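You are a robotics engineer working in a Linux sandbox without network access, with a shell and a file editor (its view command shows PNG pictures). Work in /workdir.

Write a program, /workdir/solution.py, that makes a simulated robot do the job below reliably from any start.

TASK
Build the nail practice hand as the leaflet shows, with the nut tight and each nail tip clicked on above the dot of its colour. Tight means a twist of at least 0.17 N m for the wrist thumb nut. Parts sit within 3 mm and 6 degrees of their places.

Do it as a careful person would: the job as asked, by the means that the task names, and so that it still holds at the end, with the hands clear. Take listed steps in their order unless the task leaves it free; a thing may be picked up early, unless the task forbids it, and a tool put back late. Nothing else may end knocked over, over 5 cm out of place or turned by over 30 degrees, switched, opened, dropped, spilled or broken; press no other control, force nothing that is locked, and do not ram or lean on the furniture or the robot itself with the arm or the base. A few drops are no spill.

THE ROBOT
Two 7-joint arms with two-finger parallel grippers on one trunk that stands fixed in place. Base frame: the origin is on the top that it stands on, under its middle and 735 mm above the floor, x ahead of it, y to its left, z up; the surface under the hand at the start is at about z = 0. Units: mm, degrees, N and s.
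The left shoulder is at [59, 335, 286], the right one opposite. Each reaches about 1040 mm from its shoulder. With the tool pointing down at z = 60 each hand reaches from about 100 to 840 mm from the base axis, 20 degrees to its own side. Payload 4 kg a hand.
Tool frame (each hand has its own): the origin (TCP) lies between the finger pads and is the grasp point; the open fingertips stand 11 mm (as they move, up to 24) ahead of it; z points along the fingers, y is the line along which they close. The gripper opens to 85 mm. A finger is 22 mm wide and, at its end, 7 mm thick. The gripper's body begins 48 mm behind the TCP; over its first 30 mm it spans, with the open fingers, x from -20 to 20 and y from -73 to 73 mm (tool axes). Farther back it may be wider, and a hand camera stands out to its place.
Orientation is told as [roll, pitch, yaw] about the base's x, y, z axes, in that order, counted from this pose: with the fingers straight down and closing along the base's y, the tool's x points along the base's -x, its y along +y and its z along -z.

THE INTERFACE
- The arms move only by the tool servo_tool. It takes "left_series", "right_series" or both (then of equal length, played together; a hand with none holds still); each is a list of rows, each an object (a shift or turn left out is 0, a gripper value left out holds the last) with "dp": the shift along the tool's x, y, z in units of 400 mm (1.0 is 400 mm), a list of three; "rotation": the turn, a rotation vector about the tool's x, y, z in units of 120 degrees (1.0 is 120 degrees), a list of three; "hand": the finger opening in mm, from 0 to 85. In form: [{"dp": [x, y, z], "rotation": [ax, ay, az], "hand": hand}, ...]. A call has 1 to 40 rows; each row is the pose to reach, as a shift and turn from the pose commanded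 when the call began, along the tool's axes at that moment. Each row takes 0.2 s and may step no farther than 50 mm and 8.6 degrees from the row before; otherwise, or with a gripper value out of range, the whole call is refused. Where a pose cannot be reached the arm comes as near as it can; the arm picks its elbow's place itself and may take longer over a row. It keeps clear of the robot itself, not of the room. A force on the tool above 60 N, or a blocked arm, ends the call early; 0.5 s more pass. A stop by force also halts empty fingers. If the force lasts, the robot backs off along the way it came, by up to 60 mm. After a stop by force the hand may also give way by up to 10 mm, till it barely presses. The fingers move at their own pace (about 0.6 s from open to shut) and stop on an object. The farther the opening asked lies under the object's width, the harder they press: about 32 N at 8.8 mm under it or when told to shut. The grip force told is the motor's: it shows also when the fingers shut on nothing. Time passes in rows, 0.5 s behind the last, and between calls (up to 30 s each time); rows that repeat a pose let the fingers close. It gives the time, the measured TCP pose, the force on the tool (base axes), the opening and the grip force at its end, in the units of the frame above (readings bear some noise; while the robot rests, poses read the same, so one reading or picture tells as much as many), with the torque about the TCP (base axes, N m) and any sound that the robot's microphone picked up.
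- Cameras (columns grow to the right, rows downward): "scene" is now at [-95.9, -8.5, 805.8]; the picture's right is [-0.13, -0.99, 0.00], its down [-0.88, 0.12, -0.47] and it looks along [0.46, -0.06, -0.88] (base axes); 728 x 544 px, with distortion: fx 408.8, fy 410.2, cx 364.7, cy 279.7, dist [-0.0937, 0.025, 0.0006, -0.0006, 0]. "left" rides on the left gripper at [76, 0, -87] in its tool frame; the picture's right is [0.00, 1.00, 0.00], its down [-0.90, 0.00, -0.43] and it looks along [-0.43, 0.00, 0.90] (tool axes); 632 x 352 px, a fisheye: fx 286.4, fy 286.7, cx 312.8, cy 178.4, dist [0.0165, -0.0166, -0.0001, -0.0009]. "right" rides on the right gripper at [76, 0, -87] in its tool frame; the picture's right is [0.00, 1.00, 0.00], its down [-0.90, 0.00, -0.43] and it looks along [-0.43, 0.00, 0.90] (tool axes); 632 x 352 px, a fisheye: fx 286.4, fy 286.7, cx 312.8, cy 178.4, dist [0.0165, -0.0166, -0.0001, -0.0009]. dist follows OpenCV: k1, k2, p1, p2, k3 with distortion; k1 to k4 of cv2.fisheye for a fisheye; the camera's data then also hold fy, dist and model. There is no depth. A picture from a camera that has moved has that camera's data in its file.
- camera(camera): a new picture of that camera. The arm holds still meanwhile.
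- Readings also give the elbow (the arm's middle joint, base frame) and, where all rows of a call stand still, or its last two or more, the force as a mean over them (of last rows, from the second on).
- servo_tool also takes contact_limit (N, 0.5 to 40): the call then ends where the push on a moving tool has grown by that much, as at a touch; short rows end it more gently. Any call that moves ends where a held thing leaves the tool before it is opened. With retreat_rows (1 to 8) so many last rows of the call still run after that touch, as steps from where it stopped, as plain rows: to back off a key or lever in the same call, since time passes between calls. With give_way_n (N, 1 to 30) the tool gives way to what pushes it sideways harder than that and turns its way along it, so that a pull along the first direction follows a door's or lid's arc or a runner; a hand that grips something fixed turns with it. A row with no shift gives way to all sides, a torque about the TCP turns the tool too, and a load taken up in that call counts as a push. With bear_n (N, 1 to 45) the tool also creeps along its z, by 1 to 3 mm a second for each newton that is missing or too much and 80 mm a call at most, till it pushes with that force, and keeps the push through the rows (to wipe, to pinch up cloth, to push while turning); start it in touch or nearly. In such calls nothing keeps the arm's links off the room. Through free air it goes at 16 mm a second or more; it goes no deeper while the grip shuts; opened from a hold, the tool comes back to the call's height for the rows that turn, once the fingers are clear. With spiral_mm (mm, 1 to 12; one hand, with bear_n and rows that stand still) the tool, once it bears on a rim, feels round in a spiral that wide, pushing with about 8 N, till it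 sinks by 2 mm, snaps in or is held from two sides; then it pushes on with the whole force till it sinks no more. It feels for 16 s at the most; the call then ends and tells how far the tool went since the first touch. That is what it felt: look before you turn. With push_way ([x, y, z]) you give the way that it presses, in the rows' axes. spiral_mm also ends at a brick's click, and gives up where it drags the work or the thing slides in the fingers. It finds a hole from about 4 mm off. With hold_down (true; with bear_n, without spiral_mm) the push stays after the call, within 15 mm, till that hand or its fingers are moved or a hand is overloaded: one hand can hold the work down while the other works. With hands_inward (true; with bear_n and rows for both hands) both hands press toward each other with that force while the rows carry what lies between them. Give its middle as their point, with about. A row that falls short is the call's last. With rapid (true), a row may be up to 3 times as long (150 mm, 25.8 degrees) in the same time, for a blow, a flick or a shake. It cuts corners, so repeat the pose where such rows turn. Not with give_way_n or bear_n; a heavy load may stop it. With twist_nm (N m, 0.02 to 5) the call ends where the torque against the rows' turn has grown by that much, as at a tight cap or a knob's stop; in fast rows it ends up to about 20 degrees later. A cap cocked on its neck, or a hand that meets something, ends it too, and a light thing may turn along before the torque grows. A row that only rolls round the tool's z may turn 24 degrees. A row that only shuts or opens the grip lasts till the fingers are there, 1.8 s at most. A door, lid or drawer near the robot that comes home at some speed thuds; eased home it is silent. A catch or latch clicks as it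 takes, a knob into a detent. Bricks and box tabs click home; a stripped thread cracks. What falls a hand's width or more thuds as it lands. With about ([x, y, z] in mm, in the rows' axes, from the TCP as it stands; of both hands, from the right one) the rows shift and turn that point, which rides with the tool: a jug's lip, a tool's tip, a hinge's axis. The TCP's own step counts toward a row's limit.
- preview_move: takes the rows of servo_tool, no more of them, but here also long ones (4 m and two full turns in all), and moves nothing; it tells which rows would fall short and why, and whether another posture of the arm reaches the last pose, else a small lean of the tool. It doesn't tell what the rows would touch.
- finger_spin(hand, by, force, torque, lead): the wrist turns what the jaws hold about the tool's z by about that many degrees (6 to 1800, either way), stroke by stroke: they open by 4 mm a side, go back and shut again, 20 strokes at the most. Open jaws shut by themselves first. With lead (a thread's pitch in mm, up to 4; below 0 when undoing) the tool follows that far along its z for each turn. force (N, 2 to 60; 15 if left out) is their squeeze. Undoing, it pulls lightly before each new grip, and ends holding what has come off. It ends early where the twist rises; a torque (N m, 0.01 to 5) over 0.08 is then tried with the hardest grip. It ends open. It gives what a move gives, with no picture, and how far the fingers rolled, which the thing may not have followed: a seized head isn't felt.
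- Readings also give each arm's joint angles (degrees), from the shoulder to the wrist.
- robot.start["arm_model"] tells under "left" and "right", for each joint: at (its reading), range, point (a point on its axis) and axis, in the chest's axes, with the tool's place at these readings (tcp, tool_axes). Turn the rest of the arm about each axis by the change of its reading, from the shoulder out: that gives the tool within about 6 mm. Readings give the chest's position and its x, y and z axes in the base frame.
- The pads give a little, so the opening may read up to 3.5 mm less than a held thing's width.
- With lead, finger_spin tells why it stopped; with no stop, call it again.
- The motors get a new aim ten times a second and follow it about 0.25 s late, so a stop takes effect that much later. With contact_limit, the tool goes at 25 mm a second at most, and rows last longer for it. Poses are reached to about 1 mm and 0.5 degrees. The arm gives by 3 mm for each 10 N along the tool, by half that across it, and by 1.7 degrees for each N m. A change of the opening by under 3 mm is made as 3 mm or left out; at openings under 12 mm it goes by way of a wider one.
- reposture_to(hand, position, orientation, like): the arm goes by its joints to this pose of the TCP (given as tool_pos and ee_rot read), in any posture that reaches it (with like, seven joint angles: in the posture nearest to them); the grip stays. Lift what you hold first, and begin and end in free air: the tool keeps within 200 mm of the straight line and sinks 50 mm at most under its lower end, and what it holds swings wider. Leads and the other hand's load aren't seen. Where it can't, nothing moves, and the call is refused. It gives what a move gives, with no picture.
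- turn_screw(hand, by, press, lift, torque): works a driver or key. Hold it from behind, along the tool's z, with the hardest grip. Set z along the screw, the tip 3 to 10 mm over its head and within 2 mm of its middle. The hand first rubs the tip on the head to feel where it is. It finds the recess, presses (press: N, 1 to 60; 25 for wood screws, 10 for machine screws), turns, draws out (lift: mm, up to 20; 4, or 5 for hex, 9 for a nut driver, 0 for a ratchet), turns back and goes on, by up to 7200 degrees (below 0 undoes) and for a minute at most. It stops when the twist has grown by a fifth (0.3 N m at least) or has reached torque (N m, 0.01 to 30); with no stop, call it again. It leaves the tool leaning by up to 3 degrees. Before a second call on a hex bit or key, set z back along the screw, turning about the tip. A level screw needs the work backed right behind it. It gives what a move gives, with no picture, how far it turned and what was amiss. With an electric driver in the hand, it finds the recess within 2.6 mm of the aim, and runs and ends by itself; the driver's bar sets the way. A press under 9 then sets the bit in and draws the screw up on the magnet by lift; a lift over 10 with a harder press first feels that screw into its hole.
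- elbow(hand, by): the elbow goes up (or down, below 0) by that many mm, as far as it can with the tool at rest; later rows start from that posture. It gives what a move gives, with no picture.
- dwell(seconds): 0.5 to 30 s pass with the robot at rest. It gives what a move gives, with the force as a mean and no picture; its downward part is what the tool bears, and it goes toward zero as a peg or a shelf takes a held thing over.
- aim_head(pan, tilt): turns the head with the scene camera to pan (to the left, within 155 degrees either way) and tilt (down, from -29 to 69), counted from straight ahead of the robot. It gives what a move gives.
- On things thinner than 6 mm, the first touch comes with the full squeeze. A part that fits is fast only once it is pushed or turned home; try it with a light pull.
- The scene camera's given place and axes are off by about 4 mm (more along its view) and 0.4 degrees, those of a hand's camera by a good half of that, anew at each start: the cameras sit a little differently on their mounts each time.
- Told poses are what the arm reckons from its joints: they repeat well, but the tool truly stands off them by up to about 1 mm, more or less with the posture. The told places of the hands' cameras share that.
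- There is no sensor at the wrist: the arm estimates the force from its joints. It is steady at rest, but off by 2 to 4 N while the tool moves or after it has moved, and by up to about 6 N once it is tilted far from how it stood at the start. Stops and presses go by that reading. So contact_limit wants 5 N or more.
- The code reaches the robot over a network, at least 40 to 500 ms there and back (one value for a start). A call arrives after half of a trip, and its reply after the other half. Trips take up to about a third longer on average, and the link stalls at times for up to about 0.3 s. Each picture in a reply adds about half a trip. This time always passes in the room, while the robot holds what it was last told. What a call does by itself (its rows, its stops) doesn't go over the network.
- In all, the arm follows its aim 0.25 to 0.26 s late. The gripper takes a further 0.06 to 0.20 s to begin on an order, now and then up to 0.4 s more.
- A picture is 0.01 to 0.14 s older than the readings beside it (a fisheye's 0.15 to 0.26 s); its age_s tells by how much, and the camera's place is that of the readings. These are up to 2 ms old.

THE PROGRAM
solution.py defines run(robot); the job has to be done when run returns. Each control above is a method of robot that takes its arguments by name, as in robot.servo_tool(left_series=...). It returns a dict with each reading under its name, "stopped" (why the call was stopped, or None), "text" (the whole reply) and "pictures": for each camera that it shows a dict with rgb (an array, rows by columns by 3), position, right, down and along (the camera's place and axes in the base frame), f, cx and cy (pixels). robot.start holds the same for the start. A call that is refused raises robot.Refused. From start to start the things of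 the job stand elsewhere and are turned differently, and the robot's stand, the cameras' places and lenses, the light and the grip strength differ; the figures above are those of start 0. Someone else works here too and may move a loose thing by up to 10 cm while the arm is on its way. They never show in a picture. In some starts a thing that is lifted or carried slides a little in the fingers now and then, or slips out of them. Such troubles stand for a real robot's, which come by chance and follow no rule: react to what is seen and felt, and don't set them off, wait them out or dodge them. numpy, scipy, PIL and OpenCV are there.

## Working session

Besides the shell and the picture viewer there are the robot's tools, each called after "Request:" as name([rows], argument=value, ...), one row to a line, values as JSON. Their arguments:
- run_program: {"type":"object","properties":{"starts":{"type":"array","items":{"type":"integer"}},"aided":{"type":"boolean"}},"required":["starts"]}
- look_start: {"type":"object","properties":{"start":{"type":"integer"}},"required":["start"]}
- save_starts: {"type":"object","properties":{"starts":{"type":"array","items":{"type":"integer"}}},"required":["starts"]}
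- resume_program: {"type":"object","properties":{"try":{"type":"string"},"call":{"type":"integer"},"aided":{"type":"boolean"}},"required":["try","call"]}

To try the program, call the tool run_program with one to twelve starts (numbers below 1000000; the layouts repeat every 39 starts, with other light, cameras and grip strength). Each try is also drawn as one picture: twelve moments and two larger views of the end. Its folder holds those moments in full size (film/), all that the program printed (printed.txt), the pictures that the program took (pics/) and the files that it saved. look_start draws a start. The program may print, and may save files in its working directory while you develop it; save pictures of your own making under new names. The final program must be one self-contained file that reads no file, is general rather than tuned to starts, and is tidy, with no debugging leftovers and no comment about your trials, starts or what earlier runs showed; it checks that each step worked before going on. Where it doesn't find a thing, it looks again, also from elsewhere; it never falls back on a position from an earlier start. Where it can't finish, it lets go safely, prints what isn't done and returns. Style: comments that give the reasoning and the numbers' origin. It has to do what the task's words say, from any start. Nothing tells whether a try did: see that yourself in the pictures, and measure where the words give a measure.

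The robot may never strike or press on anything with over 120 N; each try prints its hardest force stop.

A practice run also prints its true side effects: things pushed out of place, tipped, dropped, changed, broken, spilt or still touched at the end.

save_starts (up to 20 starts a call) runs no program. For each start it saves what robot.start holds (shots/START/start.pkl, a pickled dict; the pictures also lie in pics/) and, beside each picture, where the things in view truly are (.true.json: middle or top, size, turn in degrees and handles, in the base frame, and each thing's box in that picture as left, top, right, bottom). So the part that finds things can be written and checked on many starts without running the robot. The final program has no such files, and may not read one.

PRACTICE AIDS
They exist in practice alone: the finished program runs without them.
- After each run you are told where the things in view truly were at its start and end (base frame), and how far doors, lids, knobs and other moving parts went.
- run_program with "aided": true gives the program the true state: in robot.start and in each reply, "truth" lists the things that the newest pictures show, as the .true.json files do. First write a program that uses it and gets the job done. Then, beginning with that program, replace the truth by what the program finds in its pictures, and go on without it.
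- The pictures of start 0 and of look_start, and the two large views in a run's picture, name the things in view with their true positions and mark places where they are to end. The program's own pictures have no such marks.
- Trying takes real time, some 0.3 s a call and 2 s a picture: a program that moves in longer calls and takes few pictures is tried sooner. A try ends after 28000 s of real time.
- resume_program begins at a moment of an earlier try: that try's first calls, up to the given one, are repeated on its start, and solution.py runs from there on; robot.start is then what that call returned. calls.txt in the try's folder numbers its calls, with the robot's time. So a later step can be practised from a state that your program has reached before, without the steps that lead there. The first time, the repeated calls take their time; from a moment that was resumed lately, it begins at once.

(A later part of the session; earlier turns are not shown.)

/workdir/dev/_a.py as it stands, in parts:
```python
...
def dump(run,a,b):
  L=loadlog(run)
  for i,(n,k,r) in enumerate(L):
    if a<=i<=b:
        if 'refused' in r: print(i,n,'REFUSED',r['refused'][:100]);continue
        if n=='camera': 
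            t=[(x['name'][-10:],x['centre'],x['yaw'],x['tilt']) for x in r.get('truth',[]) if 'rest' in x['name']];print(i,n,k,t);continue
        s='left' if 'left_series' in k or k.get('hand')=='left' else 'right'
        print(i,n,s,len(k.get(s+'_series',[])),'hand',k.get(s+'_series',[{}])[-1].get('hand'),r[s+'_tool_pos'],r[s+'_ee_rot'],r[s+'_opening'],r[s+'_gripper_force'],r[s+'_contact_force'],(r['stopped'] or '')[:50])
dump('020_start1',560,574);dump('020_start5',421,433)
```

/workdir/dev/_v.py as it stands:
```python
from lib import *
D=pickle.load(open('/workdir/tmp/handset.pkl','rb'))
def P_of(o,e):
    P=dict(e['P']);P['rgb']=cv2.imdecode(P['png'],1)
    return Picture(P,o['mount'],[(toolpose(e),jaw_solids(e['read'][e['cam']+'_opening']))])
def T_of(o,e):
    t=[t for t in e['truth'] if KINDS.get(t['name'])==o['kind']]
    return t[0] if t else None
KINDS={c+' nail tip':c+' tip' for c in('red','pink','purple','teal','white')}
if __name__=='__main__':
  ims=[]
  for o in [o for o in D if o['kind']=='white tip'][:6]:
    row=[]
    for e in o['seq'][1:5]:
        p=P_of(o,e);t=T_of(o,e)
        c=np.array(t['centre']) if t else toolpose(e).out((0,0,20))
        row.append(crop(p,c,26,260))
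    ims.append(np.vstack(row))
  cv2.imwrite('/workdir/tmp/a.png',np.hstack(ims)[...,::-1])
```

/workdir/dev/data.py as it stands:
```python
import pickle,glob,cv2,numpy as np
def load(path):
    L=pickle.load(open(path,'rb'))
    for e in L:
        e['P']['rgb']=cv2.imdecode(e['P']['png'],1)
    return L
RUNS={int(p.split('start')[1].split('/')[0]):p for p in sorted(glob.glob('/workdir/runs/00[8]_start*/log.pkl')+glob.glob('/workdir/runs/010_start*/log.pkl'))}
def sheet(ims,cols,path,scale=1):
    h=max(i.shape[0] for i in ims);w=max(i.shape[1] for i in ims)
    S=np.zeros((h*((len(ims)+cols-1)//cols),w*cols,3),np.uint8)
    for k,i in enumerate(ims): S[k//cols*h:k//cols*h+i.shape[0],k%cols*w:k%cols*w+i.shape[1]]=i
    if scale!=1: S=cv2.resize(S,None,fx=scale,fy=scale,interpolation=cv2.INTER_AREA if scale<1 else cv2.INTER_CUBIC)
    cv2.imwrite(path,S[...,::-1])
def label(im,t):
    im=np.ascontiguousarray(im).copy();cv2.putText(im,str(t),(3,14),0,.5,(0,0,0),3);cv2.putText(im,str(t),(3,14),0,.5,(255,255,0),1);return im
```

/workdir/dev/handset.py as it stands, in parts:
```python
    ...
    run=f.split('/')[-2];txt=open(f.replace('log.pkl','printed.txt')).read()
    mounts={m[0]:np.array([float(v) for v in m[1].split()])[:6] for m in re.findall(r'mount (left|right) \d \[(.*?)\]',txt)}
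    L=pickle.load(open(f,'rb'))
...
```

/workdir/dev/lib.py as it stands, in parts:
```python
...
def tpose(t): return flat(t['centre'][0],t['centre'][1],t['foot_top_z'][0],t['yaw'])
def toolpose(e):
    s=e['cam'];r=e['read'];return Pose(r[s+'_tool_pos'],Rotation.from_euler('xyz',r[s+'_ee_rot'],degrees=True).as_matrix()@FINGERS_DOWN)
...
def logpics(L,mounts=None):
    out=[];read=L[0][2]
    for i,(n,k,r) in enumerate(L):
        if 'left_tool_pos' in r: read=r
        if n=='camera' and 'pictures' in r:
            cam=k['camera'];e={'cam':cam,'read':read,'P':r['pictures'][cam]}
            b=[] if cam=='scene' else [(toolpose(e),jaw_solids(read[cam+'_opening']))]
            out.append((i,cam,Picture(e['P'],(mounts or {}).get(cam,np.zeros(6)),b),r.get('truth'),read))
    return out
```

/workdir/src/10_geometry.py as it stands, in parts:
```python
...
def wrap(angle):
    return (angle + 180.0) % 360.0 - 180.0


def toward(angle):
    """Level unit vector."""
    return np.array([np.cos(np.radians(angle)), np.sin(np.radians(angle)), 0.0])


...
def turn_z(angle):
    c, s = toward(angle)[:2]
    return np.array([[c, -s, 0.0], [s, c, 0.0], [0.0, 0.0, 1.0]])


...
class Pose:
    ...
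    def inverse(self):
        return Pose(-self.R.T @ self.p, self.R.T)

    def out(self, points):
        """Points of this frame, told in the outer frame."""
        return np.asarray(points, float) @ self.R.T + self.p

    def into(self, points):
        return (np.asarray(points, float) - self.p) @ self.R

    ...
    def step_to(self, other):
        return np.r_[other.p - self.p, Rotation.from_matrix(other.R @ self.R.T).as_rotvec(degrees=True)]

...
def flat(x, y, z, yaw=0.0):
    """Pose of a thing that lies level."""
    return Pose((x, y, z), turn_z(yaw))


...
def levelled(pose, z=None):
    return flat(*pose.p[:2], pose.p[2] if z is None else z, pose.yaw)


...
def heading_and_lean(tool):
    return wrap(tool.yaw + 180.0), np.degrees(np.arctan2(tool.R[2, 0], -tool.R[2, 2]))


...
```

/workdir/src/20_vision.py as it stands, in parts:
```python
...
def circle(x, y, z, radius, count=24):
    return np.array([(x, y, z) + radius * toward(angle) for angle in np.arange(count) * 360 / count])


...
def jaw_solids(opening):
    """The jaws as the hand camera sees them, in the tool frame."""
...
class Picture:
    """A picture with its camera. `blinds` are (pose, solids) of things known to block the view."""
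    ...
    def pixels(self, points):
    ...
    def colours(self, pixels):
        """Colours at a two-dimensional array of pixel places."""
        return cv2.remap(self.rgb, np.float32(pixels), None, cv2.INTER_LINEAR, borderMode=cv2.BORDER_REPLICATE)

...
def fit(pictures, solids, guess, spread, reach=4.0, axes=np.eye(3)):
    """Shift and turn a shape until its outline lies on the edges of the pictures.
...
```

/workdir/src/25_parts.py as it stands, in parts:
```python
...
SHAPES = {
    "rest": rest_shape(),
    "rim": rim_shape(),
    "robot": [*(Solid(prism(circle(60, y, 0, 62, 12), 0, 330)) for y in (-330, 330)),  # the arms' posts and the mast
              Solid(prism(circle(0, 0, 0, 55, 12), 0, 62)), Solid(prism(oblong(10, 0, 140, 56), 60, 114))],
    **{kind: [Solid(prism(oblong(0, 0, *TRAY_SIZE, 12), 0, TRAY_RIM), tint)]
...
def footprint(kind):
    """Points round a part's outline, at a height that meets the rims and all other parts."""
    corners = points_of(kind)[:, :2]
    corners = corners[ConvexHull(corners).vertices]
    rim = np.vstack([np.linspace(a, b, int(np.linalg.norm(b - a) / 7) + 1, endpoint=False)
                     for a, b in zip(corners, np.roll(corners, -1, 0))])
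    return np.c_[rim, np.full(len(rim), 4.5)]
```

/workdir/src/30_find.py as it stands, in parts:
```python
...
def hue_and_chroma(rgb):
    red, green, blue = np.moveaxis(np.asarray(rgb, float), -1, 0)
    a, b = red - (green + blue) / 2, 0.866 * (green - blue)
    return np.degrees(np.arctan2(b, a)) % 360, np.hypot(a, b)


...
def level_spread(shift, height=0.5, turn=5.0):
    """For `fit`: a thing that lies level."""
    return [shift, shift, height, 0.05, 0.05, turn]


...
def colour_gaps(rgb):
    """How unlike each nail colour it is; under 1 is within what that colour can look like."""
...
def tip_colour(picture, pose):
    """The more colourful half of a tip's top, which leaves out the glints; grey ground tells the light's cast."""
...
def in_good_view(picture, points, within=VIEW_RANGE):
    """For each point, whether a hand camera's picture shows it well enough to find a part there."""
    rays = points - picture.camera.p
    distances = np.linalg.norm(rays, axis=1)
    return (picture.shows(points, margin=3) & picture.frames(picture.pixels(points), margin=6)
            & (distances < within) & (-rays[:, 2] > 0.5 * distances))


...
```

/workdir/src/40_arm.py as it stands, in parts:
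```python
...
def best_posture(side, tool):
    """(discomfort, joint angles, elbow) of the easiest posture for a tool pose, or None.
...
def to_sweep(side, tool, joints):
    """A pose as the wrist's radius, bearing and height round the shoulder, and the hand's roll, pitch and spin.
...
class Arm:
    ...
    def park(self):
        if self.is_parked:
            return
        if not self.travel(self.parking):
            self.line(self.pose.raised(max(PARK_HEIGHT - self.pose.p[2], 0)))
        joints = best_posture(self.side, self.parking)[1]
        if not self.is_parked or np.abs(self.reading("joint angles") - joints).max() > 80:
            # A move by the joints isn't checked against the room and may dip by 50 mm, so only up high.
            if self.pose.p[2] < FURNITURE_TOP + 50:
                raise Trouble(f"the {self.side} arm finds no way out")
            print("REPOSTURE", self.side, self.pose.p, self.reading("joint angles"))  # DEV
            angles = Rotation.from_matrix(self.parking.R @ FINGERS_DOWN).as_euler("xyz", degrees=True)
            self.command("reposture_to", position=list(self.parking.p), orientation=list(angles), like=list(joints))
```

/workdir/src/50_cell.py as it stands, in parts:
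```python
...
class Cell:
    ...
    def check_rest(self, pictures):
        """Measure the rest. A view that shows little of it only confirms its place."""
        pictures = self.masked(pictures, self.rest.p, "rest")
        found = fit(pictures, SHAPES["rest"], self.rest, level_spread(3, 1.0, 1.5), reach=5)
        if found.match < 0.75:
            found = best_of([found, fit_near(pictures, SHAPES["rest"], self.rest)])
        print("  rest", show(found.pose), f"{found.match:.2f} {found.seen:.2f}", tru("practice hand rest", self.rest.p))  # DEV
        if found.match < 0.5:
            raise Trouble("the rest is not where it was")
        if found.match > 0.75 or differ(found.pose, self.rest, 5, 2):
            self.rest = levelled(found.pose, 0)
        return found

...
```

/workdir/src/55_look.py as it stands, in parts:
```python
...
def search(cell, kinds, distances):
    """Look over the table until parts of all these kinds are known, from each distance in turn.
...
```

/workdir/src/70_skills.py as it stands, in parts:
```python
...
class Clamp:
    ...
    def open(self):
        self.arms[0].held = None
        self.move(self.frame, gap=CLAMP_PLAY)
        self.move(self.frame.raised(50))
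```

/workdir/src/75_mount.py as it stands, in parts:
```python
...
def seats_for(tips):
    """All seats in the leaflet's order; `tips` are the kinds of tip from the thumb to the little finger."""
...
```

View /workdir/tmp/a.png

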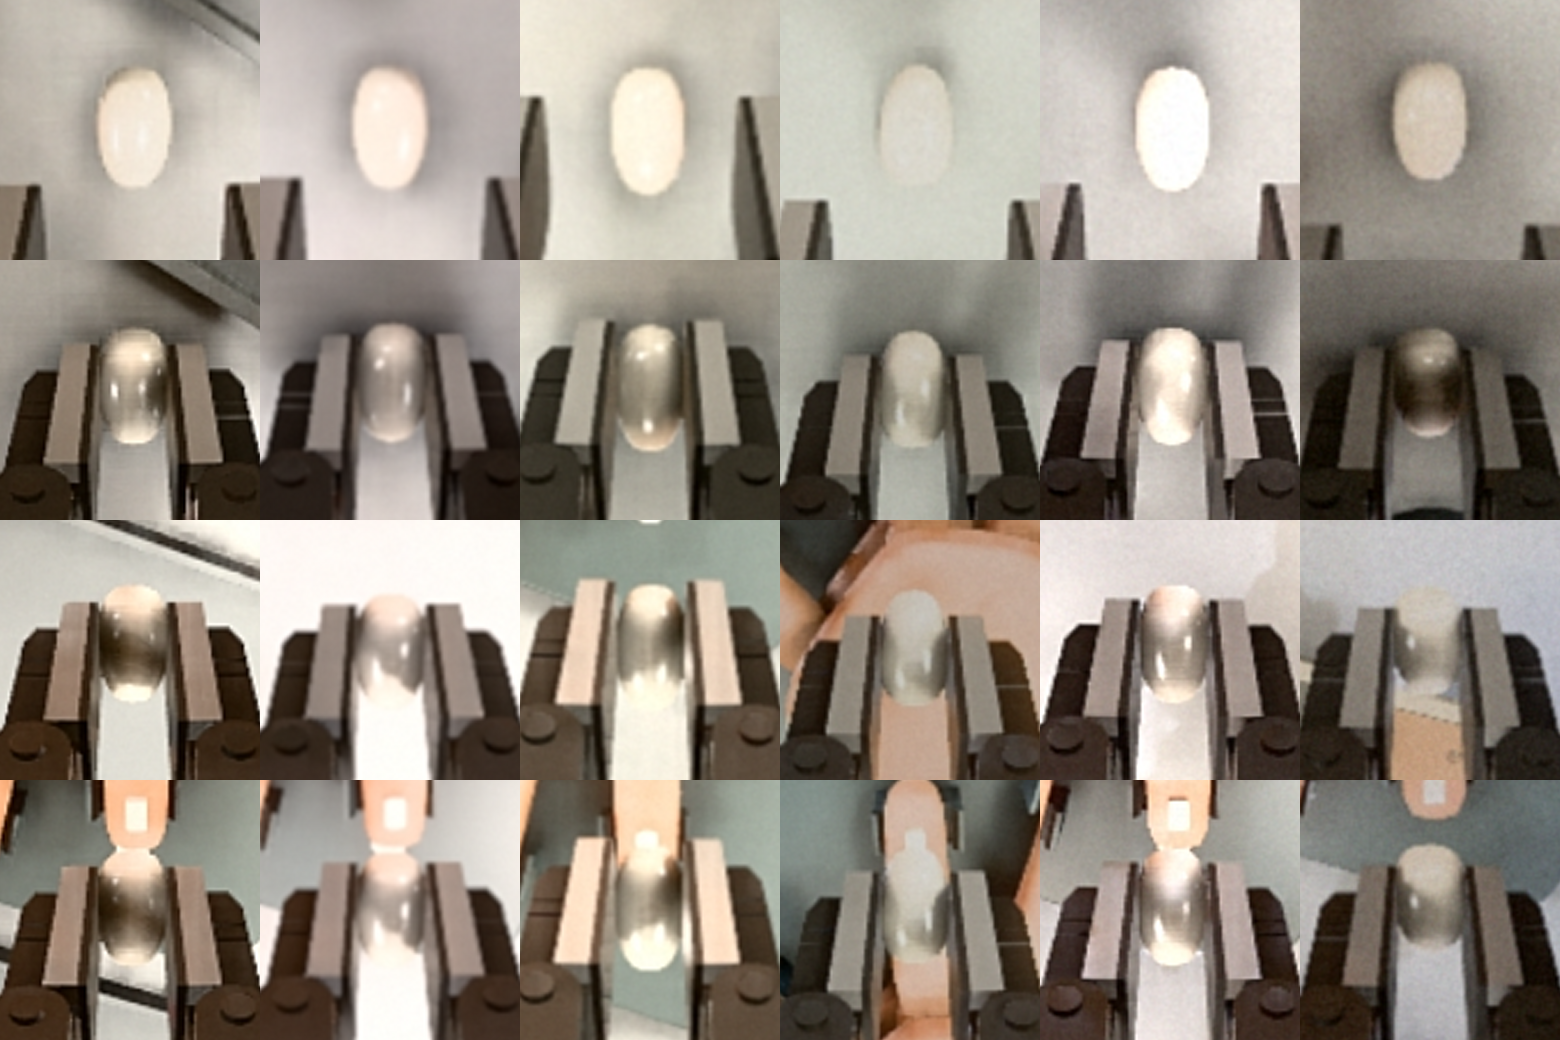

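```bash
cd /workdir && cat > dev/_w.py <<'E'
from _v import *
np.set_printoptions(precision=1,suppress=True,linewidth=200)
import collections
S=collections.defaultdict(list)
for o in D:
    seq=o['seq'];side=o['side']
    g=[k for k,e in enumerate(seq) if 12<e['read'][side+'_opening']<17]
    if len(g)<3: continue
    es=[seq[k] for k in g[:3]];t=T_of(o,es[0])
    if not t or t['tilt']>20: continue
    tool=toolpose(es[0]);yaw=tool.yaw+90;yaw=yaw if abs(wrap(yaw-t['yaw']))<90 else yaw+180
    solids=SHAPES[o['kind']]
    f0=fit([P_of(o,es[0])],solids,flat(*t['centre'][:2],t['foot_top_z'][0],yaw),[1,2,.05,.05,.05,4],3,axes=turn_z(tool.yaw))
    f0=fit([P_of(o,es[0])],solids,f0.pose,[2,1,.05,.05,.05,4],2,axes=turn_z(tool.yaw))
    rel=tool.inverse()*f0.pose;row=[f0.match*10]
    for e in es[1:]:
        tl=toolpose(e);ax=turn_z(tl.yaw);gs=tl*rel
        f=fit([P_of(o,e)],solids,gs,[4,.6,.05,.05,.05,1],3,axes=ax)
        row+=[(gs.step_to(f.pose)[:3]@ax)[0],f.match*10]
    T=T_of(o,es[2]);tl=toolpose(es[2])
    d=(tl.into(T['centre'])-tool.into(t['centre'])) if T else np.zeros(3)
    row+=[-d[0],-d[2]]
    S[o['kind']].append(row)
    if o['kind']=='white tip' or max(abs(row[1]),abs(row[3]))>.8: print(o['run'],o['kind'][:3],np.array(row))
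for k,v in S.items(): print(k,np.mean(v,0),np.std(v,0))
E
cd dev && OMP_NUM_THREADS=1 python3 _w.py
```

```text
020_start0 whi [ 7.9 -1.   6.4 -0.3  5.9 -0.5 -0.5]
020_start0 pin [ 8.6 -1.4  8.7 -1.   8.3  0.7 -0.7]
020_start1 red [ 9.1  2.9  9.2  2.8  9.2  0.7 -0.2]
020_start1 whi [ 6.5  0.4  6.   1.2  6.3 -1.7  0.6]
020_start14 red [ 9.1  1.2  9.6  1.2  9.5  0.4 -0.3]
020_start14 whi [ 6.8 -0.7  5.7  0.2  6.7  0.2 -0.1]
020_start14 pur [ 6.3  1.1  9.3  1.1  9.2  1.  -0.8]
020_start16 whi [ 7.4 -0.5  6.1 -0.4  5.1  0.3  0.4]
020_start16 pur [ 9.4 -0.8  9.1 -1.   9.4  0.4 -0. ]
020_start17 whi [ 7.   0.1  6.4  0.3  6.1  0.4 -0.1]
020_start17 tea [ 9.5  0.8  9.6  0.8  9.5 -0.1  0.2]
020_start2 whi [ 7.  -0.5  7.  -0.4  7.6  0.6  0.3]
020_start25 whi [ 7.3  0.1  7.8 -0.   5.8 -1.1 -0. ]
020_start25 pin [ 9.1 -1.   9.  -1.   8.8 -0.3 -0.4]
020_start3 red [ 9.8 -0.5  8.4 -0.9  8.6  0.1 -0.3]
020_start3 whi [7.4 0.9 6.9 1.2 6.1 1.3 0. ]
020_start3 pin [ 8.6  1.5  9.3  1.5  7.9  1.1 -0.5]
020_start3 pur [ 8.3  1.5  8.8  1.2  8.   0.7 -0.3]
020_start4 whi [ 6.8 -1.4  8.1 -0.4  8.6 -0.4  0. ]
020_start4 pur [ 9.5  1.3  8.9  1.4  9.2  1.4 -0.1]
020_start4 tea [ 9.4 -0.8  9.1 -0.9  8.7 -1.9 -0.1]
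020_start5 red [9.8 2.1 9.  1.7 9.  0.9 0.3]
020_start5 whi [ 7.4 -0.5  6.6 -0.3  4.7 -0.2  0.2]
020_start6 red [ 9.7  0.   9.6  0.9  8.7  0.5 -0. ]
020_start6 whi [ 6.9 -0.2  5.8  0.5  7.   0.3 -0.5]
020_start8 whi [ 7.   0.5  6.5 -0.4  5.1 -0.8  0.2]
red tip [ 9.4  0.4  9.4  0.4  9.1  0.2 -0.1] [0.4 1.  0.4 1.  0.4 0.9 0.2]
white tip [ 7.1 -0.2  6.6  0.1  6.2 -0.1  0. ] [0.4 0.6 0.7 0.6 1.1 0.8 0.3]
pink tip [ 8.9 -0.2  8.8 -0.1  8.4  0.2 -0.2] [0.3 0.7 0.6 0.7 0.7 0.7 0.4]
purple tip [ 8.8  0.2  9.   0.3  8.9  0.7 -0.2] [0.9 0.8 0.3 0.7 0.5 0.4 0.3]
teal tip [ 8.8 -0.   9.2 -0.1  8.7 -0.2 -0. ] [0.8 0.5 0.4 0.5 0.9 0.7 0.4]
```

```bash
cd /workdir && grep -h slipped runs/020*/printed.txt | sort | uniq -c; cat > dev/sitstat.py <<'E'
import re,sys,glob,numpy as np,collections
np.set_printoptions(precision=2,suppress=True,linewidth=200)
num=lambda s:[float(v) for v in re.findall(r'-?\d+\.?\d*',s)]
S=collections.defaultdict(list)
for f in sorted(glob.glob(f'/workdir/runs/{sys.argv[1]}*/printed.txt')):
    for l in open(f):
        if l.startswith('  sits'):
            k=l[7:l.index(' [')];v=num(l)
            ok='T[' in l and np.hypot(v[8]-v[13],v[9]-v[14])<4 and v[12]<8
            S[k,ok].append(v[:3]+[v[5],v[6],v[7]])
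for (k,ok),v in sorted(S.items()):
    v=np.array(v);print(k.ljust(14),ok,len(v),'match',np.sort(v[:,4])[[0,len(v)//4,len(v)//2,-1]],'z',v[:,2].min(),v[:,2].max(),'xy',np.hypot(v[:,0],v[:,1]).max().round(1),'yaw',np.abs(v[:,3]).max(),'seen',v[:,5].min())
E
python3 dev/sitstat.py 020; grep -h '^  base' runs/020*/printed.txt | awk '{k=$2; for(i=1;i<=NF;i++) if($i ~ /\]$/){m=$(i+1);break}; if(!(k in lo)||m<lo[k])lo[k]=m; n[k]++; s[k]+=m} END{for(k in n)print k,n[k],lo[k],s[k]/n[k]}'; grep -c -E 'Trying again|Planning anew' runs/020*/printed.txt; grep -h -E 'Trying again|Planning anew' runs/020_start{3,4,6,8,14,16,17,25}/printed.txt | sort | uniq -c
```

```text
      1 Trying again: the finger has slipped out of the jaws.
      1 Trying again: the long finger has slipped out of the jaws.
      1 Trying again: the white tip has slipped out of the jaws.
back           False 1 match [0.29 0.29 0.29 0.29] z -2.1 -2.1 xy 3.5 yaw 2.3 seen 0.85
back           True 12 match [0.72 0.75 0.77 0.84] z -0.3 0.9 xy 0.8 yaw 1.4 seen 0.65
finger         False 2 match [0.02 0.02 0.05 0.05] z -0.0 0.2 xy 2.0 yaw 0.9 seen 0.93
finger         True 24 match [0.68 0.75 0.78 0.9 ] z 0.4 1.9 xy 1.2 yaw 0.4 seen 1.0
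little finger  True 12 match [0.68 0.77 0.82 0.89] z 0.6 1.6 xy 1.4 yaw 0.6 seen 0.97
long finger    False 1 match [0.05 0.05 0.05 0.05] z 0.0 0.0 xy 0.3 yaw 0.6 seen 1.0
long finger    True 12 match [0.69 0.76 0.8  0.92] z 0.8 2.2 xy 1.3 yaw 1.8 seen 1.0
nut            True 36 match [0.75 0.8  0.86 0.94] z -0.3 6.9 xy 1.7 yaw 1.4 seen 1.0
palm           True 12 match [0.65 0.67 0.7  0.84] z 0.3 1.3 xy 1.2 yaw 0.3 seen 0.74
pink tip       True 10 match [0.74 0.76 0.85 0.9 ] z 0.4 1.3 xy 1.7 yaw 1.3 seen 1.0
purple tip     True 11 match [0.88 0.89 0.94 0.98] z -0.2 2.0 xy 1.8 yaw 0.9 seen 0.85
red tip        True 12 match [0.86 0.93 0.97 0.99] z -0.2 0.5 xy 1.6 yaw 2.7 seen 0.88
teal tip       True 11 match [0.88 0.97 0.97 0.99] z -0.3 2.8 xy 1.9 yaw 2.2 seen 0.88
thumb          True 12 match [0.51 0.67 0.77 0.87] z 0.4 2.2 xy 1.5 yaw 0.4 seen 0.93
white tip      False 23 match [0.3  0.38 0.45 0.55] z -3.4 0.7 xy 3.8 yaw 2.4 seen 0.93
white tip      True 12 match [0.43 0.78 0.79 0.86] z 0.1 2.0 xy 2.0 yaw 2.2 seen 0.97
finger 31 0.79 0.899355
little 13 0.88 0.913077
palm 65 0.00 0.798
back 20 0.54 0.601
long 11 0.83 0.9
thumb 14 0.87 0.906429
runs/020_start0/printed.txt:8
runs/020_start1/printed.txt:27
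runs/020_start14/printed.txt:0
runs/020_start16/printed.txt:0
runs/020_start17/printed.txt:0
runs/020_start2/printed.txt:10
runs/020_start25/printed.txt:0
runs/020_start3/printed.txt:0
runs/020_start4/printed.txt:0
runs/020_start5/printed.txt:30
runs/020_start6/printed.txt:2
runs/020_start8/printed.txt:1
      2 Planning anew: the nut lies otherwise than planned for.
      1 Trying again: the long finger has slipped out of the jaws.
```

```bash
cd /workdir && for s in 8 1; do grep -B7 -A9 -E 'finger has slipped' runs/020_start$s/printed.txt | cut -c1-190; echo; done; grep 'sits white' runs/020*/printed.txt | grep ' 0.43 ' | cut -c1-200
```

```text
== long finger 224
-- mount long finger [('right', [23.0, 0.0])] None 224
  stock [('long finger', [432.0, -105.0], 0.96)] dropped []
  located long finger [ 431.5 -104.6    4.9] yaw 112.4 tilt 0.0 0.94 1.00 0.31 T[432, -105] z4 yaw 113 tilt 0
  at grip [ 0.1  0.2  0.3 -0.1  0.2 -0.1] [-0.7 -2.3  1.9]
  gripped 17.6 34.2 [-0.3  0.7  0.  -0.   0.  -0.1] 0.93
  [236] servo_tool stopped in row 12 (right hand): the held thing left the tool; the commanded pose is now the measured one
Trying again: the long finger has slipped out of the jaws.
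survey 0.92 {'rest': ('[317.2 224.6   0.3] yaw -89.2 tilt 0.0', np.float64(0.65)), 'green tray': ('[415.7 500.8  -0. ] yaw 90.3 tilt 0.0', np.float64(0.97)), 'grey tray': ('[387.6 -88.1   0.
survey 0.92 {'rest': ('[317.5 225.    0.3] yaw -89.3 tilt 0.0', np.float64(0.66)), 'green tray': ('[416.3 501.3  -0. ] yaw 90.5 tilt 0.0', np.float64(0.97)), 'grey tray': ('[387.8 -87.6   0.
survey 0.92 {'rest': ('[314.  223.9   0.3] yaw -89.3 tilt 0.0', np.float64(0.68)), 'green tray': ('[416.3 501.3  -0. ] yaw 90.5 tilt 0.0', np.float64(0.97)), 'grey tray': ('[384.3 -89.    0.
survey 0.92 {'rest': ('[315.1 224.6   0.3] yaw -89.3 tilt 0.0', np.float64(0.69)), 'green tray': ('[416.3 501.3  -0. ] yaw 90.5 tilt 0.0', np.float64(0.97)), 'grey tray': ('[384.3 -89.    0.
survey 0.92 {'rest': ('[316.2 223.9   0.2] yaw -89.2 tilt 0.0', np.float64(0.7)), 'green tray': ('[416.3 501.3  -0. ] yaw 90.5 tilt 0.0', np.float64(0.97)), 'grey tray': ('[384.3 -89.    0. 
  rest [313.7 225.4   0.3] yaw -89.1 tilt 0.0 0.97 0.66 T[313, 226] z0 yaw -89 tilt 0
  rest [313.3 225.9   0.1] yaw -89.1 tilt 0.0 0.91 0.66 T[313, 226] z0 yaw -89 tilt 0
  sits long finger [-0.1  0.3  0.  -0.   0.   0.6] 0.05 1.00 T[424, 28] z4 yaw 175 tilt 4 wanted [267.7 226.7  26.1] yaw -83.2 tilt 0.0
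search ['long finger'] 250 [420.  60.   0.] 756

== finger 118
-- mount finger [('right', [-0.0, 0.0])] None 118
  stock [('finger', [409.0, 13.0], 0.96), ('purple tip', [230.0, 35.0], 0.95), ('thumb', [400.0, -136.0], 0.91), ('long finger', [416.0, -86.0], 0.9), ('finger', [388.0, -199.0], 0.84)] drop
  located finger [409.4  13.    4.8] yaw -90.1 tilt 0.0 0.94 1.00 0.34 T[411, 13] z4 yaw -90 tilt 0
  at grip [-0.3  0.7 -0.2  0.   0.2  0.1] [ 0.1 -1.8  1.8]
  gripped 17.5 28.5 [-0.3  0.   0.  -0.   0.   0. ] 0.94
  [129] servo_tool stopped in row 6 (right hand): the held thing left the tool; the commanded pose is now the measured one
Trying again: the finger has slipped out of the jaws.
survey 0.93 {'rest': ('[339.8 224.4   0.4] yaw -87.0 tilt 0.0', np.float64(0.87)), 'green tray': ('[397.8 511.6   0.1] yaw 86.7 tilt 0.0', np.float64(0.98)), 'grey tray': ('[386.8 -84.4   0.
  rest [333.7 222.3   0.4] yaw -86.7 tilt 0.0 0.97 0.74 T[335, 223] z0 yaw -87 tilt 0
  rest [333.3 223.5   0.1] yaw -86.8 tilt 0.0 0.94 0.73 T[335, 223] z0 yaw -87 tilt 0
  sits finger [ 0.2  2.   0.2 -0.   0.  -0.9] 0.05 0.93 T[349, 79] z0 yaw -72 tilt 0 wanted [302.6 193.7  26.1] yaw -65.9 tilt 0.0
-- mount finger [('left', [18.0, -10.0])] None 141
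  stock [('red tip', [292.0, -14.0], 0.97), ('pink tip', [279.0, -85.0], 0.89)] dropped []
  located finger [ 387.4 -197.6    4.5] yaw -72.5 tilt 0.0 0.96 0.85 0.30 T[390, -197] z4 yaw -72 tilt 0
  at grip [-0.   0.2 -0.1  0.1 -0.1  0.2] [ 1.7 -0.8 -0.1]
  gripped 17.5 28.6 [-0.1 -0.1  0.  -0.   0.  -0. ] 0.94

runs/020_start25/printed.txt:  sits white tip [-0.6  1.9  0.1 -0.  -0.   0.3] 0.43 1.00 T[507, 101] z37 yaw -160 tilt 0 wanted [507.5 100.6  36.5] yaw -159.6 tilt 0.0
```

```bash
cd /workdir && cat > dev/_x.py <<'E'
from lib import *
import re,collections
np.set_printoptions(precision=2,suppress=True,linewidth=200)
seats=seats_for(['red tip','white tip','pink tip','purple tip','teal tip'])[-5:]
S=collections.defaultdict(list)
for f in sorted(glob.glob('/workdir/runs/020*/log.pkl')):
    run=f.split('/')[-2];txt=open(f.replace('log.pkl','printed.txt')).read()
    mounts={m[0]:np.array([float(v) for v in m[1].split()])[:6] for m in re.findall(r'mount (left|right) \d \[(.*?)\]',txt)}
    L=pickle.load(open(f,'rb'));i0=int(re.search(r'== nut (\d+)',txt)[1]);read=None;cnt=collections.Counter()
    for i,(n,k,r) in enumerate(L):
        if 'left_tool_pos' in r: read=r
        if i<i0 or n!='camera' or k['camera']=='scene' or not r.get('truth'): continue
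        T={t['name']:t for t in r['truth']}
        if 'practice hand rest' not in T or T['practice hand rest']['tilt']>1: continue
        P=dict(r['pictures'][k['camera']]);e={'cam':k['camera'],'read':read}
        rest=levelled(tpose(T['practice hand rest']),0)
        if np.linalg.norm(P['position']-rest.p)>300 or read[k['camera']+'_gripper_force']>5: continue
        P['rgb']=cv2.imdecode(P['png'],1);p=Picture(P,mounts.get(k['camera'],np.zeros(6)),[(toolpose(e),jaw_solids(read[k['camera']+'_opening']))])
        for s in seats:
            pose=rest*s.pose;t=T.get(s.kind.replace(' tip',' nail tip'))
            if not in_good_view(p,pose.out(footprint(s.kind)),215).all(): continue
            near=t is not None and np.linalg.norm(np.array(t['centre'][:2])-pose.p[:2])<12
            on=near and t['tilt']<5 and t['foot_top_z'][0]<40
            if near and not on: continue
            cnt[s.kind,on]+=1
            if cnt[s.kind,on]>4: continue
            fd=fit([p],SHAPES[s.kind],pose,level_spread(2,1.5,3),3)
            c=tip_colour(p,fd.pose);g=colour_gaps(c)[s.kind]
            sk=np.median(p.colours(p.pixels(pose.out(circle(0,22,2,2.5,8)))[None])[0],0)
            def v(c): h,ch=hue_and_chroma(c);return ch*toward(h)/np.max(c)
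            S[s.kind,on].append([fd.match,g,np.linalg.norm(v(c)-v(sk))/np.linalg.norm(v(sk))])
    del L
for k,v in sorted(S.items()):
    v=np.array(v);print(k,len(v),*[np.percentile(v[:,j],[0,5,50,95,100]) for j in range(3)])
E
cd dev && OMP_NUM_THREADS=1 python3 _x.py
```

```text
('pink tip', np.False_) 21 [0.18 0.21 0.42 0.62 0.64] [1.49 1.53 2.   2.42 3.56] [0.08 0.08 0.16 0.49 0.7 ]
('pink tip', True) 30 [0.73 0.74 0.83 0.91 0.92] [0.34 0.35 0.64 0.92 0.98] [0.53 0.58 0.75 1.54 2.97]
('purple tip', np.False_) 36 [0.16 0.16 0.39 0.59 0.62] [3.63 3.68 4.03 4.33 4.5 ] [0.05 0.07 0.18 0.44 0.51]
('purple tip', True) 20 [0.88 0.88 0.96 0.98 0.99] [0.17 0.19 0.21 0.3  0.78] [1.7  1.76 2.26 4.23 5.84]
('red tip', np.False_) 19 [0.07 0.09 0.17 0.58 0.65] [ 1.83  1.84  2.36  5.39 23.85] [0.08 0.09 0.18 0.51 1.95]
('red tip', True) 32 [0.87 0.88 0.94 0.99 0.99] [0.11 0.12 0.23 0.52 0.77] [1.16 1.22 1.8  3.55 4.09]
('teal tip', np.False_) 41 [0.14 0.15 0.57 0.66 0.71] [6.36 7.26 7.78 7.99 8.08] [0.02 0.03 0.23 0.54 3.34]
('teal tip', True) 10 [0.96 0.96 0.97 0.98 0.98] [0.14 0.16 0.19 0.25 0.25] [2.79 2.82 3.45 4.65 5.08]
('white tip', np.False_) 17 [0.25 0.27 0.39 0.59 0.7 ] [0.74 0.85 1.75 3.08 3.94] [0.08 0.09 0.21 0.37 0.45]
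('white tip', True) 28 [0.45 0.66 0.77 0.86 0.89] [0.65 0.65 0.67 0.99 1.74] [0.53 0.64 0.86 1.38 1.93]
```

```bash
cd /workdir && grep -n -E 'STRAYED|elbow|NO ROUTE|REPOSTURE|no way|  ->' runs/020*/printed.txt | cut -c6-230 | awk -F/ '{c[$1]++; if(c[$1]<=14) print}'
```

```text
020_start0/printed.txt:187:REPOSTURE right [ 449.6 -555.2  429.4] [ -0.8  23.2  51.7  61.5 -18.6 102.9 105.7]
020_start0/printed.txt:310:elbow right [ 17.3  50.4 -81.1 134.9  54.   59.8  97.7]
020_start0/printed.txt:311:  -> [ 34.5  26.2 -43.9 135.5  26.4  37.  134.1]
020_start0/printed.txt:316:elbow right [  97.6   40.2  102.7  110.8   -2.6   88.9 -105.7]
020_start0/printed.txt:317:  -> [  94.8   16.7   75.1  110.7   11.2   90.2 -137.2]
020_start0/printed.txt:321:STRAYED right [299.8 -91.2 287.1] [321.9 -62.  307.7] [  81.6   50.3  103.4   97.6  -46.3  117.4 -175.3]
020_start0/printed.txt:323:Trying again: the right arm finds no way out.
020_start0/printed.txt:372:elbow left [ 63.7  48.2  87.1 116.8 -39.7  67.9 -79.2]
020_start0/printed.txt:373:  -> [  48.    26.3   49.8  116.6  -12.1   52.6 -112.1]
020_start0/printed.txt:392:elbow left [ 32.8  55.8 -75.8 102.6  55.   50.9   5.1]
020_start0/printed.txt:393:  -> [ 51.5  34.7 -33.7 103.2   3.6  34.3  48.3]
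020_start0/printed.txt:456:elbow left [ 69.   50.   84.2 137.  -50.3  53.1 -68.9]
020_start0/printed.txt:457:  -> [  49.2   27.4   44.6  136.5  -17.4   31.8 -110.9]
020_start0/printed.txt:476:elbow left [ 29.6  56.7 -68.9 134.5  43.7  56.2 106.3]
020_start1/printed.txt:10:elbow right [ 33.   64.4 -61.3  59.1  41.2  78.6  78.2]
020_start1/printed.txt:11:  -> [ 44.3  54.1 -24.6  59.6   8.2  71.   96.1]
020_start1/printed.txt:128:REPOSTURE left [450.3 554.2 430. ] [  0.8  24.   54.5  61.2 -19.5 103.4 106.5]
020_start1/printed.txt:418:elbow left [ 63.8  45.8  87.6 130.8 -34.5  41.7 -45.9]
020_start1/printed.txt:419:  -> [ 50.2  25.7  55.9 130.2   7.3  33.8 -93.6]
020_start1/printed.txt:454:elbow right [ 55.3  63.  -58.2  85.9  34.1  76.3 122.2]
020_start1/printed.txt:455:  -> [ 71.3  50.1 -23.   86.7   5.9  67.9 146.7]
020_start1/printed.txt:541:elbow left [  6.6  48.6  90.8 131.5 -42.5  41.9 -30.4]
020_start1/printed.txt:542:  -> [ -7.9  24.6  54.8 131.2   9.8  29.8 -88.4]
020_start1/printed.txt:553:elbow left [ 35.6  58.6 -61.5  95.8  52.2  56.7  54.9]
020_start1/printed.txt:554:  -> [ 51.6  44.8 -28.4  96.4  18.2  42.5  81.4]
020_start1/printed.txt:587:elbow right [ 69.3  61.2  64.4  82.5 -43.4  68.4 -78.5]
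020_start1/printed.txt:588:  -> [  54.8   49.5   30.8   81.7  -12.9   57.5 -100.5]
020_start1/printed.txt:591:elbow right [ 19.9  54.1 -94.1 114.2  35.1  99.7 132.7]
020_start14/printed.txt:10:elbow right [ 31.   64.3 -68.8  69.8  46.6  77.4  71.9]
020_start14/printed.txt:11:  -> [ 45.   49.5 -27.1  70.5   9.3  65.8  95.2]
020_start16/printed.txt:112:elbow right [  9.6  62.5 -59.9  73.9  53.6  72.7  46.7]
020_start16/printed.txt:113:  -> [ 23.1  50.8 -24.9  74.7  22.4  59.4  65.4]
020_start17/printed.txt:178:REPOSTURE left [450.5 554.7 429.8] [  3.8  25.9  62.6  61.4 -23.8 104.8 109.8]
020_start17/printed.txt:183:elbow right [ 60.9  63.   61.4  64.7 -52.6  78.9 -95. ]
020_start17/printed.txt:184:  -> [  48.8   54.    27.8   64.   -23.9   67.2 -110.1]
020_start2/printed.txt:10:elbow right [  1.1  62.9 -59.5  61.6  39.   77.7  82.4]
020_start2/printed.txt:11:  -> [ 11.6  53.3 -27.   62.3  10.1  70.7  98.8]
020_start2/printed.txt:206:REPOSTURE right [ 449.6 -555.1  430.4] [ -0.8  23.1  51.5  61.5 -18.6 102.9 105.6]
020_start2/printed.txt:226:elbow left [ 53.2  43.   73.6  56.7 -26.3  94.1 -68.2]
020_start2/printed.txt:227:  -> [ 43.2  34.7  41.5  56.1  -4.6  90.  -81.8]
020_start3/printed.txt:35:STRAYED left [634.1 252.7 158. ] [731.  123.1 121. ] [  68.5   91.7  112.4  106.9  -88.1   67.5 -175.2]
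020_start3/printed.txt:36:elbow left [  40.6   82.7   96.2   33.9 -113.    77.9 -133.9]
020_start3/printed.txt:37:  -> [  33.3   70.1   35.    33.4  -54.4   58.4 -135.3]
020_start4/printed.txt:1:REPOSTURE right [ 450.2 -555.2  430.2] [114.8 -27.  118.7  61.3  24.2 103.6  73.1]
020_start4/printed.txt:11:elbow right [ 28.1  62.4 -71.1  79.4  47.2  74.3  69.4]
020_start4/printed.txt:12:  -> [ 44.7  44.9 -26.8  80.1   7.8  61.   97.4]
020_start5/printed.txt:64:elbow right [ 11.7  59.  -61.3  87.   54.3  67.6  99.6]
020_start5/printed.txt:65:  -> [ 26.3  46.1 -28.3  87.6  25.2  52.9 120. ]
020_start5/printed.txt:327:elbow left [ -5.1  52.3  94.3 131.5 -30.5  65.7 -88.7]
020_start5/printed.txt:328:  -> [ -19.8   24.4   54.8  131.2   -2.5   52.5 -132.7]
020_start5/printed.txt:345:elbow left [ 30.8  61.6 -71.1 100.1  52.3  61.7  57.9]
020_start5/printed.txt:346:  -> [ 49.5  41.8 -30.  100.8  10.9  44.4  92.8]
020_start5/printed.txt:507:elbow right [ 60.5  53.9  84.5 105.2 -43.3  75.  -84.2]
020_start5/printed.txt:508:  -> [  42.4   32.    41.9  104.4  -12.6   58.2 -116.4]
020_start5/printed.txt:553:elbow left [  0.6  63.2  61.2  64.3 -26.3  69.9 -74.2]
020_start5/printed.txt:554:  -> [-10.7  54.6  29.4  63.5   3.7  66.2 -92.4]
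020_start5/printed.txt:583:elbow left [ 37.9  62.8 -61.8  80.4  47.8  61.3  45.1]
020_start5/printed.txt:584:  -> [ 51.6  50.  -28.   81.1  12.5  50.   68.9]
020_start5/printed.txt:609:elbow right [-42.9  59.9 -79.2 138.1  51.6  52.2  74.1]
020_start5/printed.txt:610:  -> [-22.8  32.8 -37.6 138.6   7.9  31.  128.8]
020_start6/printed.txt:140:elbow right [  52.4   55.3   64.8   77.7  -78.9   66.8 -106.7]
020_start6/printed.txt:141:  -> [  38.7   44.8   31.7   77.   -53.8   48.2 -116.1]
020_start6/printed.txt:177:elbow left [ 78.1  74.9  65.6  69.3 -32.8  30.  -44.5]
020_start6/printed.txt:178:  -> [ 64.1  62.7  27.4  68.1  37.4  31.2 -91.5]
020_start6/printed.txt:182:elbow left [ 24.7  62.4 -60.3  73.5  53.4  73.5 124.3]
020_start6/printed.txt:183:  -> [ 36.6  51.3 -28.7  74.   25.4  61.2 140.8]
```

```bash
cd /workdir && cat > dev/_y.py <<'E'
from lib import *
np.set_printoptions(precision=0,suppress=True,linewidth=200)
run,side=sys.argv[1],sys.argv[2]
L=pickle.load(open(f'/workdir/runs/{run}/log.pkl','rb'))
idx=[i for i,(n,k,r) in enumerate(L) if side+'_joint angles' in r and abs(r[side+'_joint angles'][6])>174.5]
print(idx[:30])
i0=idx[0]
for i in range(i0-7,i0+3):
    n,k,r=L[i]
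    if side+'_tool_pos' not in r: print(i,n);continue
    t=toolpose({'cam':side,'read':r});bp=best_posture(side,t)
    print(i,n,len(k.get(side+'_series',[])),t.p,np.array(heading_and_lean(t)),np.array(r[side+'_joint angles']),np.array(r[side+'_elbow']),bp and bp[1],to_sweep(side,t,r[side+'_joint angles'])[[1,3,4,5]])
E
cd dev && python3 _y.py 020_start3 left; python3 _y.py 020_start0 right
```

```text
[81]
74 camera
75 servo_tool 0 [449. 554. 430.] [-60.   0.] [-15.  20.  24.  61.  -8. 101.  97.] [198. 374. 681.] [-48.  21. -30.  60.  11. 101.  81.] [ 30.  -0.   0. -90.]
76 servo_tool 0 [449. 554. 430.] [-60.   0.] [-15.  20.  24.  61.  -8. 101.  97.] [198. 374. 681.] [-48.  21. -30.  60.  11. 101.  81.] [ 30.  -0.   0. -90.]
77 servo_tool 0 [449. 554. 430.] [-60.   0.] [-15.  20.  24.  61.  -8. 101.  97.] [198. 374. 681.] [-48.  21. -30.  60.  11. 101.  81.] [ 30.  -0.   0. -90.]
78 servo_tool 16 [415. 415. 404.] [ -3. -20.] [ 11.  23.  36.  66.  -6. 113.  26.] [228. 304. 671.] [-10.  22.   0.  65.   4. 113.  14.] [ 10.   1. -20. -13.]
79 servo_tool 16 [513. 136. 297.] [ 87. -30.] [ 36.  28.  49.  88. -50.  84. -66.] [227. 217. 656.] [-16.  25. -31.  87. -18.  66. -92.] [ -5.   1. -30.  91.]
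80 servo_tool 16 [681. 162. 199.] [176. -40.] [  59.   44.   64.  103.  -79.   30. -129.] [221.  80. 583.] [  2.  33. -27. 101.  75.  25. 100.] [-20.   1. -40. 195.]
81 servo_tool 16 [634. 253. 158.] [-145.  -45.] [  68.   92.  112.  107.  -88.   68. -175.] [227. -56. 267.] [ 11.  38. -24. 105.  83.  53.  55.] [-27.   1. -44. 241.]
82 servo_tool 16 [792. -92. 113.] [128. -31.] [  41.   83.   96.   34. -113.   78. -134.] [385.  67. 333.] [  23.   69.   -8.   32.   -8.   52. -149.] [-25.   0. -31. 153.]
83 elbow 0 [792. -93. 113.] [128. -31.] [  33.   70.   35.   33.  -54.   58. -135.] [395. 117. 426.] [  23.   69.   -8.   32.   -8.   52. -149.] [-25.  -0. -31. 153.]
[595, 596]
588 servo_tool 16 [239. 198. 220.] [99. 31.] [ 46.  26. -20. 101. -20.  32.  51.] [ 189. -202.  665.] [ 39.  27. -31. 101.  -9.  30.  41.] [60. -2. 31. 37.]
589 servo_tool 16 [496. -93. 308.] [-20.  37.] [ 97.  24.  68. 103.   9.  44. -61.] [  48. -156.  669.] [  15.   18.  -43.  102.   54.   64. -101.] [ 48.  -3.  37. -70.]
590 servo_tool 16 [ 261. -303.  309.] [-117.   37.] [  98.   40.  103.  111.   -3.   89. -106.] [ 37. -55. 603.] [  66.   10.   35.  109.   15.   93. -151.] [  36.   -3.   37. -155.]
591 elbow 0 [ 261. -303.  310.] [-117.   37.] [  95.   17.   75.  111.   11.   90. -137.] [  59. -203.  687.] [  66.   10.   36.  109.   15.   93. -151.] [  35.   -3.   37. -155.]
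592 servo_tool 6 [ 257. -302.  139.] [-120.   25.] [  75.   28.   63.  131.   -7.   53. -126.] [ 120. -139.  656.] [  46.   19.   21.  130.   10.   53. -152.] [  29.   -0.   25. -149.]
593 servo_tool 2 [ 257. -302.  139.] [-120.   25.] [  75.   27.   63.  131.   -7.   53. -126.] [ 121. -141.  657.] [  45.   19.   21.  130.    9.   53. -151.] [  28.    0.   25. -148.]
594 camera
595 servo_tool 16 [300. -91. 287.] [161.  22.] [  82.   50.  103.   98.  -46.  117. -175.] [121.  -8. 550.] [  1.  19. -40.  96.  -6.  81. 122.] [  30.   -1.   22. -229.]
596 servo_tool 4 [300. -92. 290.] [161.  22.] [  82.   50.  104.   98.  -46.  118. -175.] [121.  -9. 552.] [  0.  19. -40.  96.  -6.  82. 123.] [  30.   -1.   22. -229.]
597 servo_tool 16 [ 425. -272.  375.] [-131.   13.] [  63.   28.   80.   79.  -16.  100. -117.] [ 162. -155.  655.] [   0.   16.  -21.   78.   12.   99. -151.] [  15.   -0.   13. -146.]
```

```bash
cd /workdir && cat > dev/handstat.py <<'E'
import re,sys,glob,numpy as np,collections
np.set_printoptions(precision=1,suppress=True,linewidth=200)
num=lambda s:[float(v) for v in re.findall(r'-?\d+\.?\d*',s)]
S=collections.defaultdict(list);D=collections.defaultdict(list)
for f in sorted(glob.glob(f'/workdir/runs/{sys.argv[1]}*/printed.txt')):
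    prev=None
    for l in open(f):
        if l.startswith('-- '): k=l[3:l.index(' [')].split(' ',1)[1]
        if l.startswith('  in hand'):
            v=num(l)
            if prev is None: prev=v
            else:
                S[k].append([prev[0],prev[2],prev[4],10*prev[6],v[0],v[2],v[4],10*v[6]])
                if v[6]>prev[6]+.12 and 'tip' not in k: print(f.split('/')[-2],k,np.array(S[k][-1]),v[-1])
                prev=None
        if l.startswith('  down'): v=num(l);D[k].append(v[0])
for k,v in S.items(): print(k.ljust(14),len(v),np.mean(v,0),np.std(v,0),'down',np.array([min(D[k]),max(D[k])]) if D[k] else '')
E
python3 dev/handstat.py 020
```

```text
020_start25 palm [ 0.   0.2  1.5  2.9 -0.9  1.8  4.7  6.3] 5.0
020_start5 thumb [-0.5 -0.  -0.4  4.6 -1.8 -1.3  4.7  7. ] 4.0
020_start8 thumb [-0.2 -0.1  1.9  4.8 -1.5  0.9  7.   7. ] 7.0
palm           13 [-0.3 -0.1  0.1  6.7 -0.3 -0.   0.4  7. ] [0.3 0.2 0.7 1.4 0.5 0.6 1.4 0.8] down [ 0.3 29.5]
little finger  14 [ 0.1  0.  -0.3  9.  -0.   0.2 -0.3  9. ] [0.3 0.1 0.7 0.2 0.4 0.5 0.7 0.2] down [-0.1  2.1]
finger         25 [-0.1  0.  -0.3  8.7 -0.5  0.7  0.2  8.8] [0.4 0.1 0.4 0.5 0.6 0.6 0.5 0.5] down [-0.3  1.5]
thumb          14 [-0.1  0.   0.2  7.  -0.8  0.8  1.6  7.5] [0.5 0.1 0.8 1.2 0.6 0.7 1.9 0.8] down [0.6 8.1]
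long finger    12 [ 0.2  0.  -0.1  8.6 -0.   0.6  0.4  8.7] [0.4 0.1 0.2 0.8 0.4 0.5 0.6 0.5] down [0.2 1.4]
nut            27 [-0.1 -0.  -0.3  7.7  0.4 -0.8 -0.4  7.9] [0.3 0.1 0.4 1.2 0.4 0.8 2.8 1.1] down [-1.8  4. ]
red tip        14 [ 0.   0.  -0.1  8.4  0.4 -0.3 -1.6  9.3] [0.5 0.1 0.2 1.8 1.  0.2 1.6 0.4] down 
white tip      22 [ 0.   0.  -0.2  6.  -0.6  0.7 -4.1  7.3] [0.2 0.  0.2 1.1 1.1 0.8 5.9 1.1] down 
pink tip       12 [-0.2  0.  -0.3  7.8 -0.2  0.2 -3.   8.9] [0.4 0.1 0.2 1.5 0.8 0.3 2.4 0.6] down 
purple tip     11 [ 0.1  0.  -0.   8.4  0.2 -0.1 -2.   8.8] [0.4 0.1 0.2 1.1 0.6 0.2 2.6 0.6] down 
teal tip       16 [-0.1 -0.  -0.   8.3 -0.1 -0.3 -1.8  8.5] [0.3 0.1 0.2 1.  0.6 0.5 3.8 1.1] down 
```

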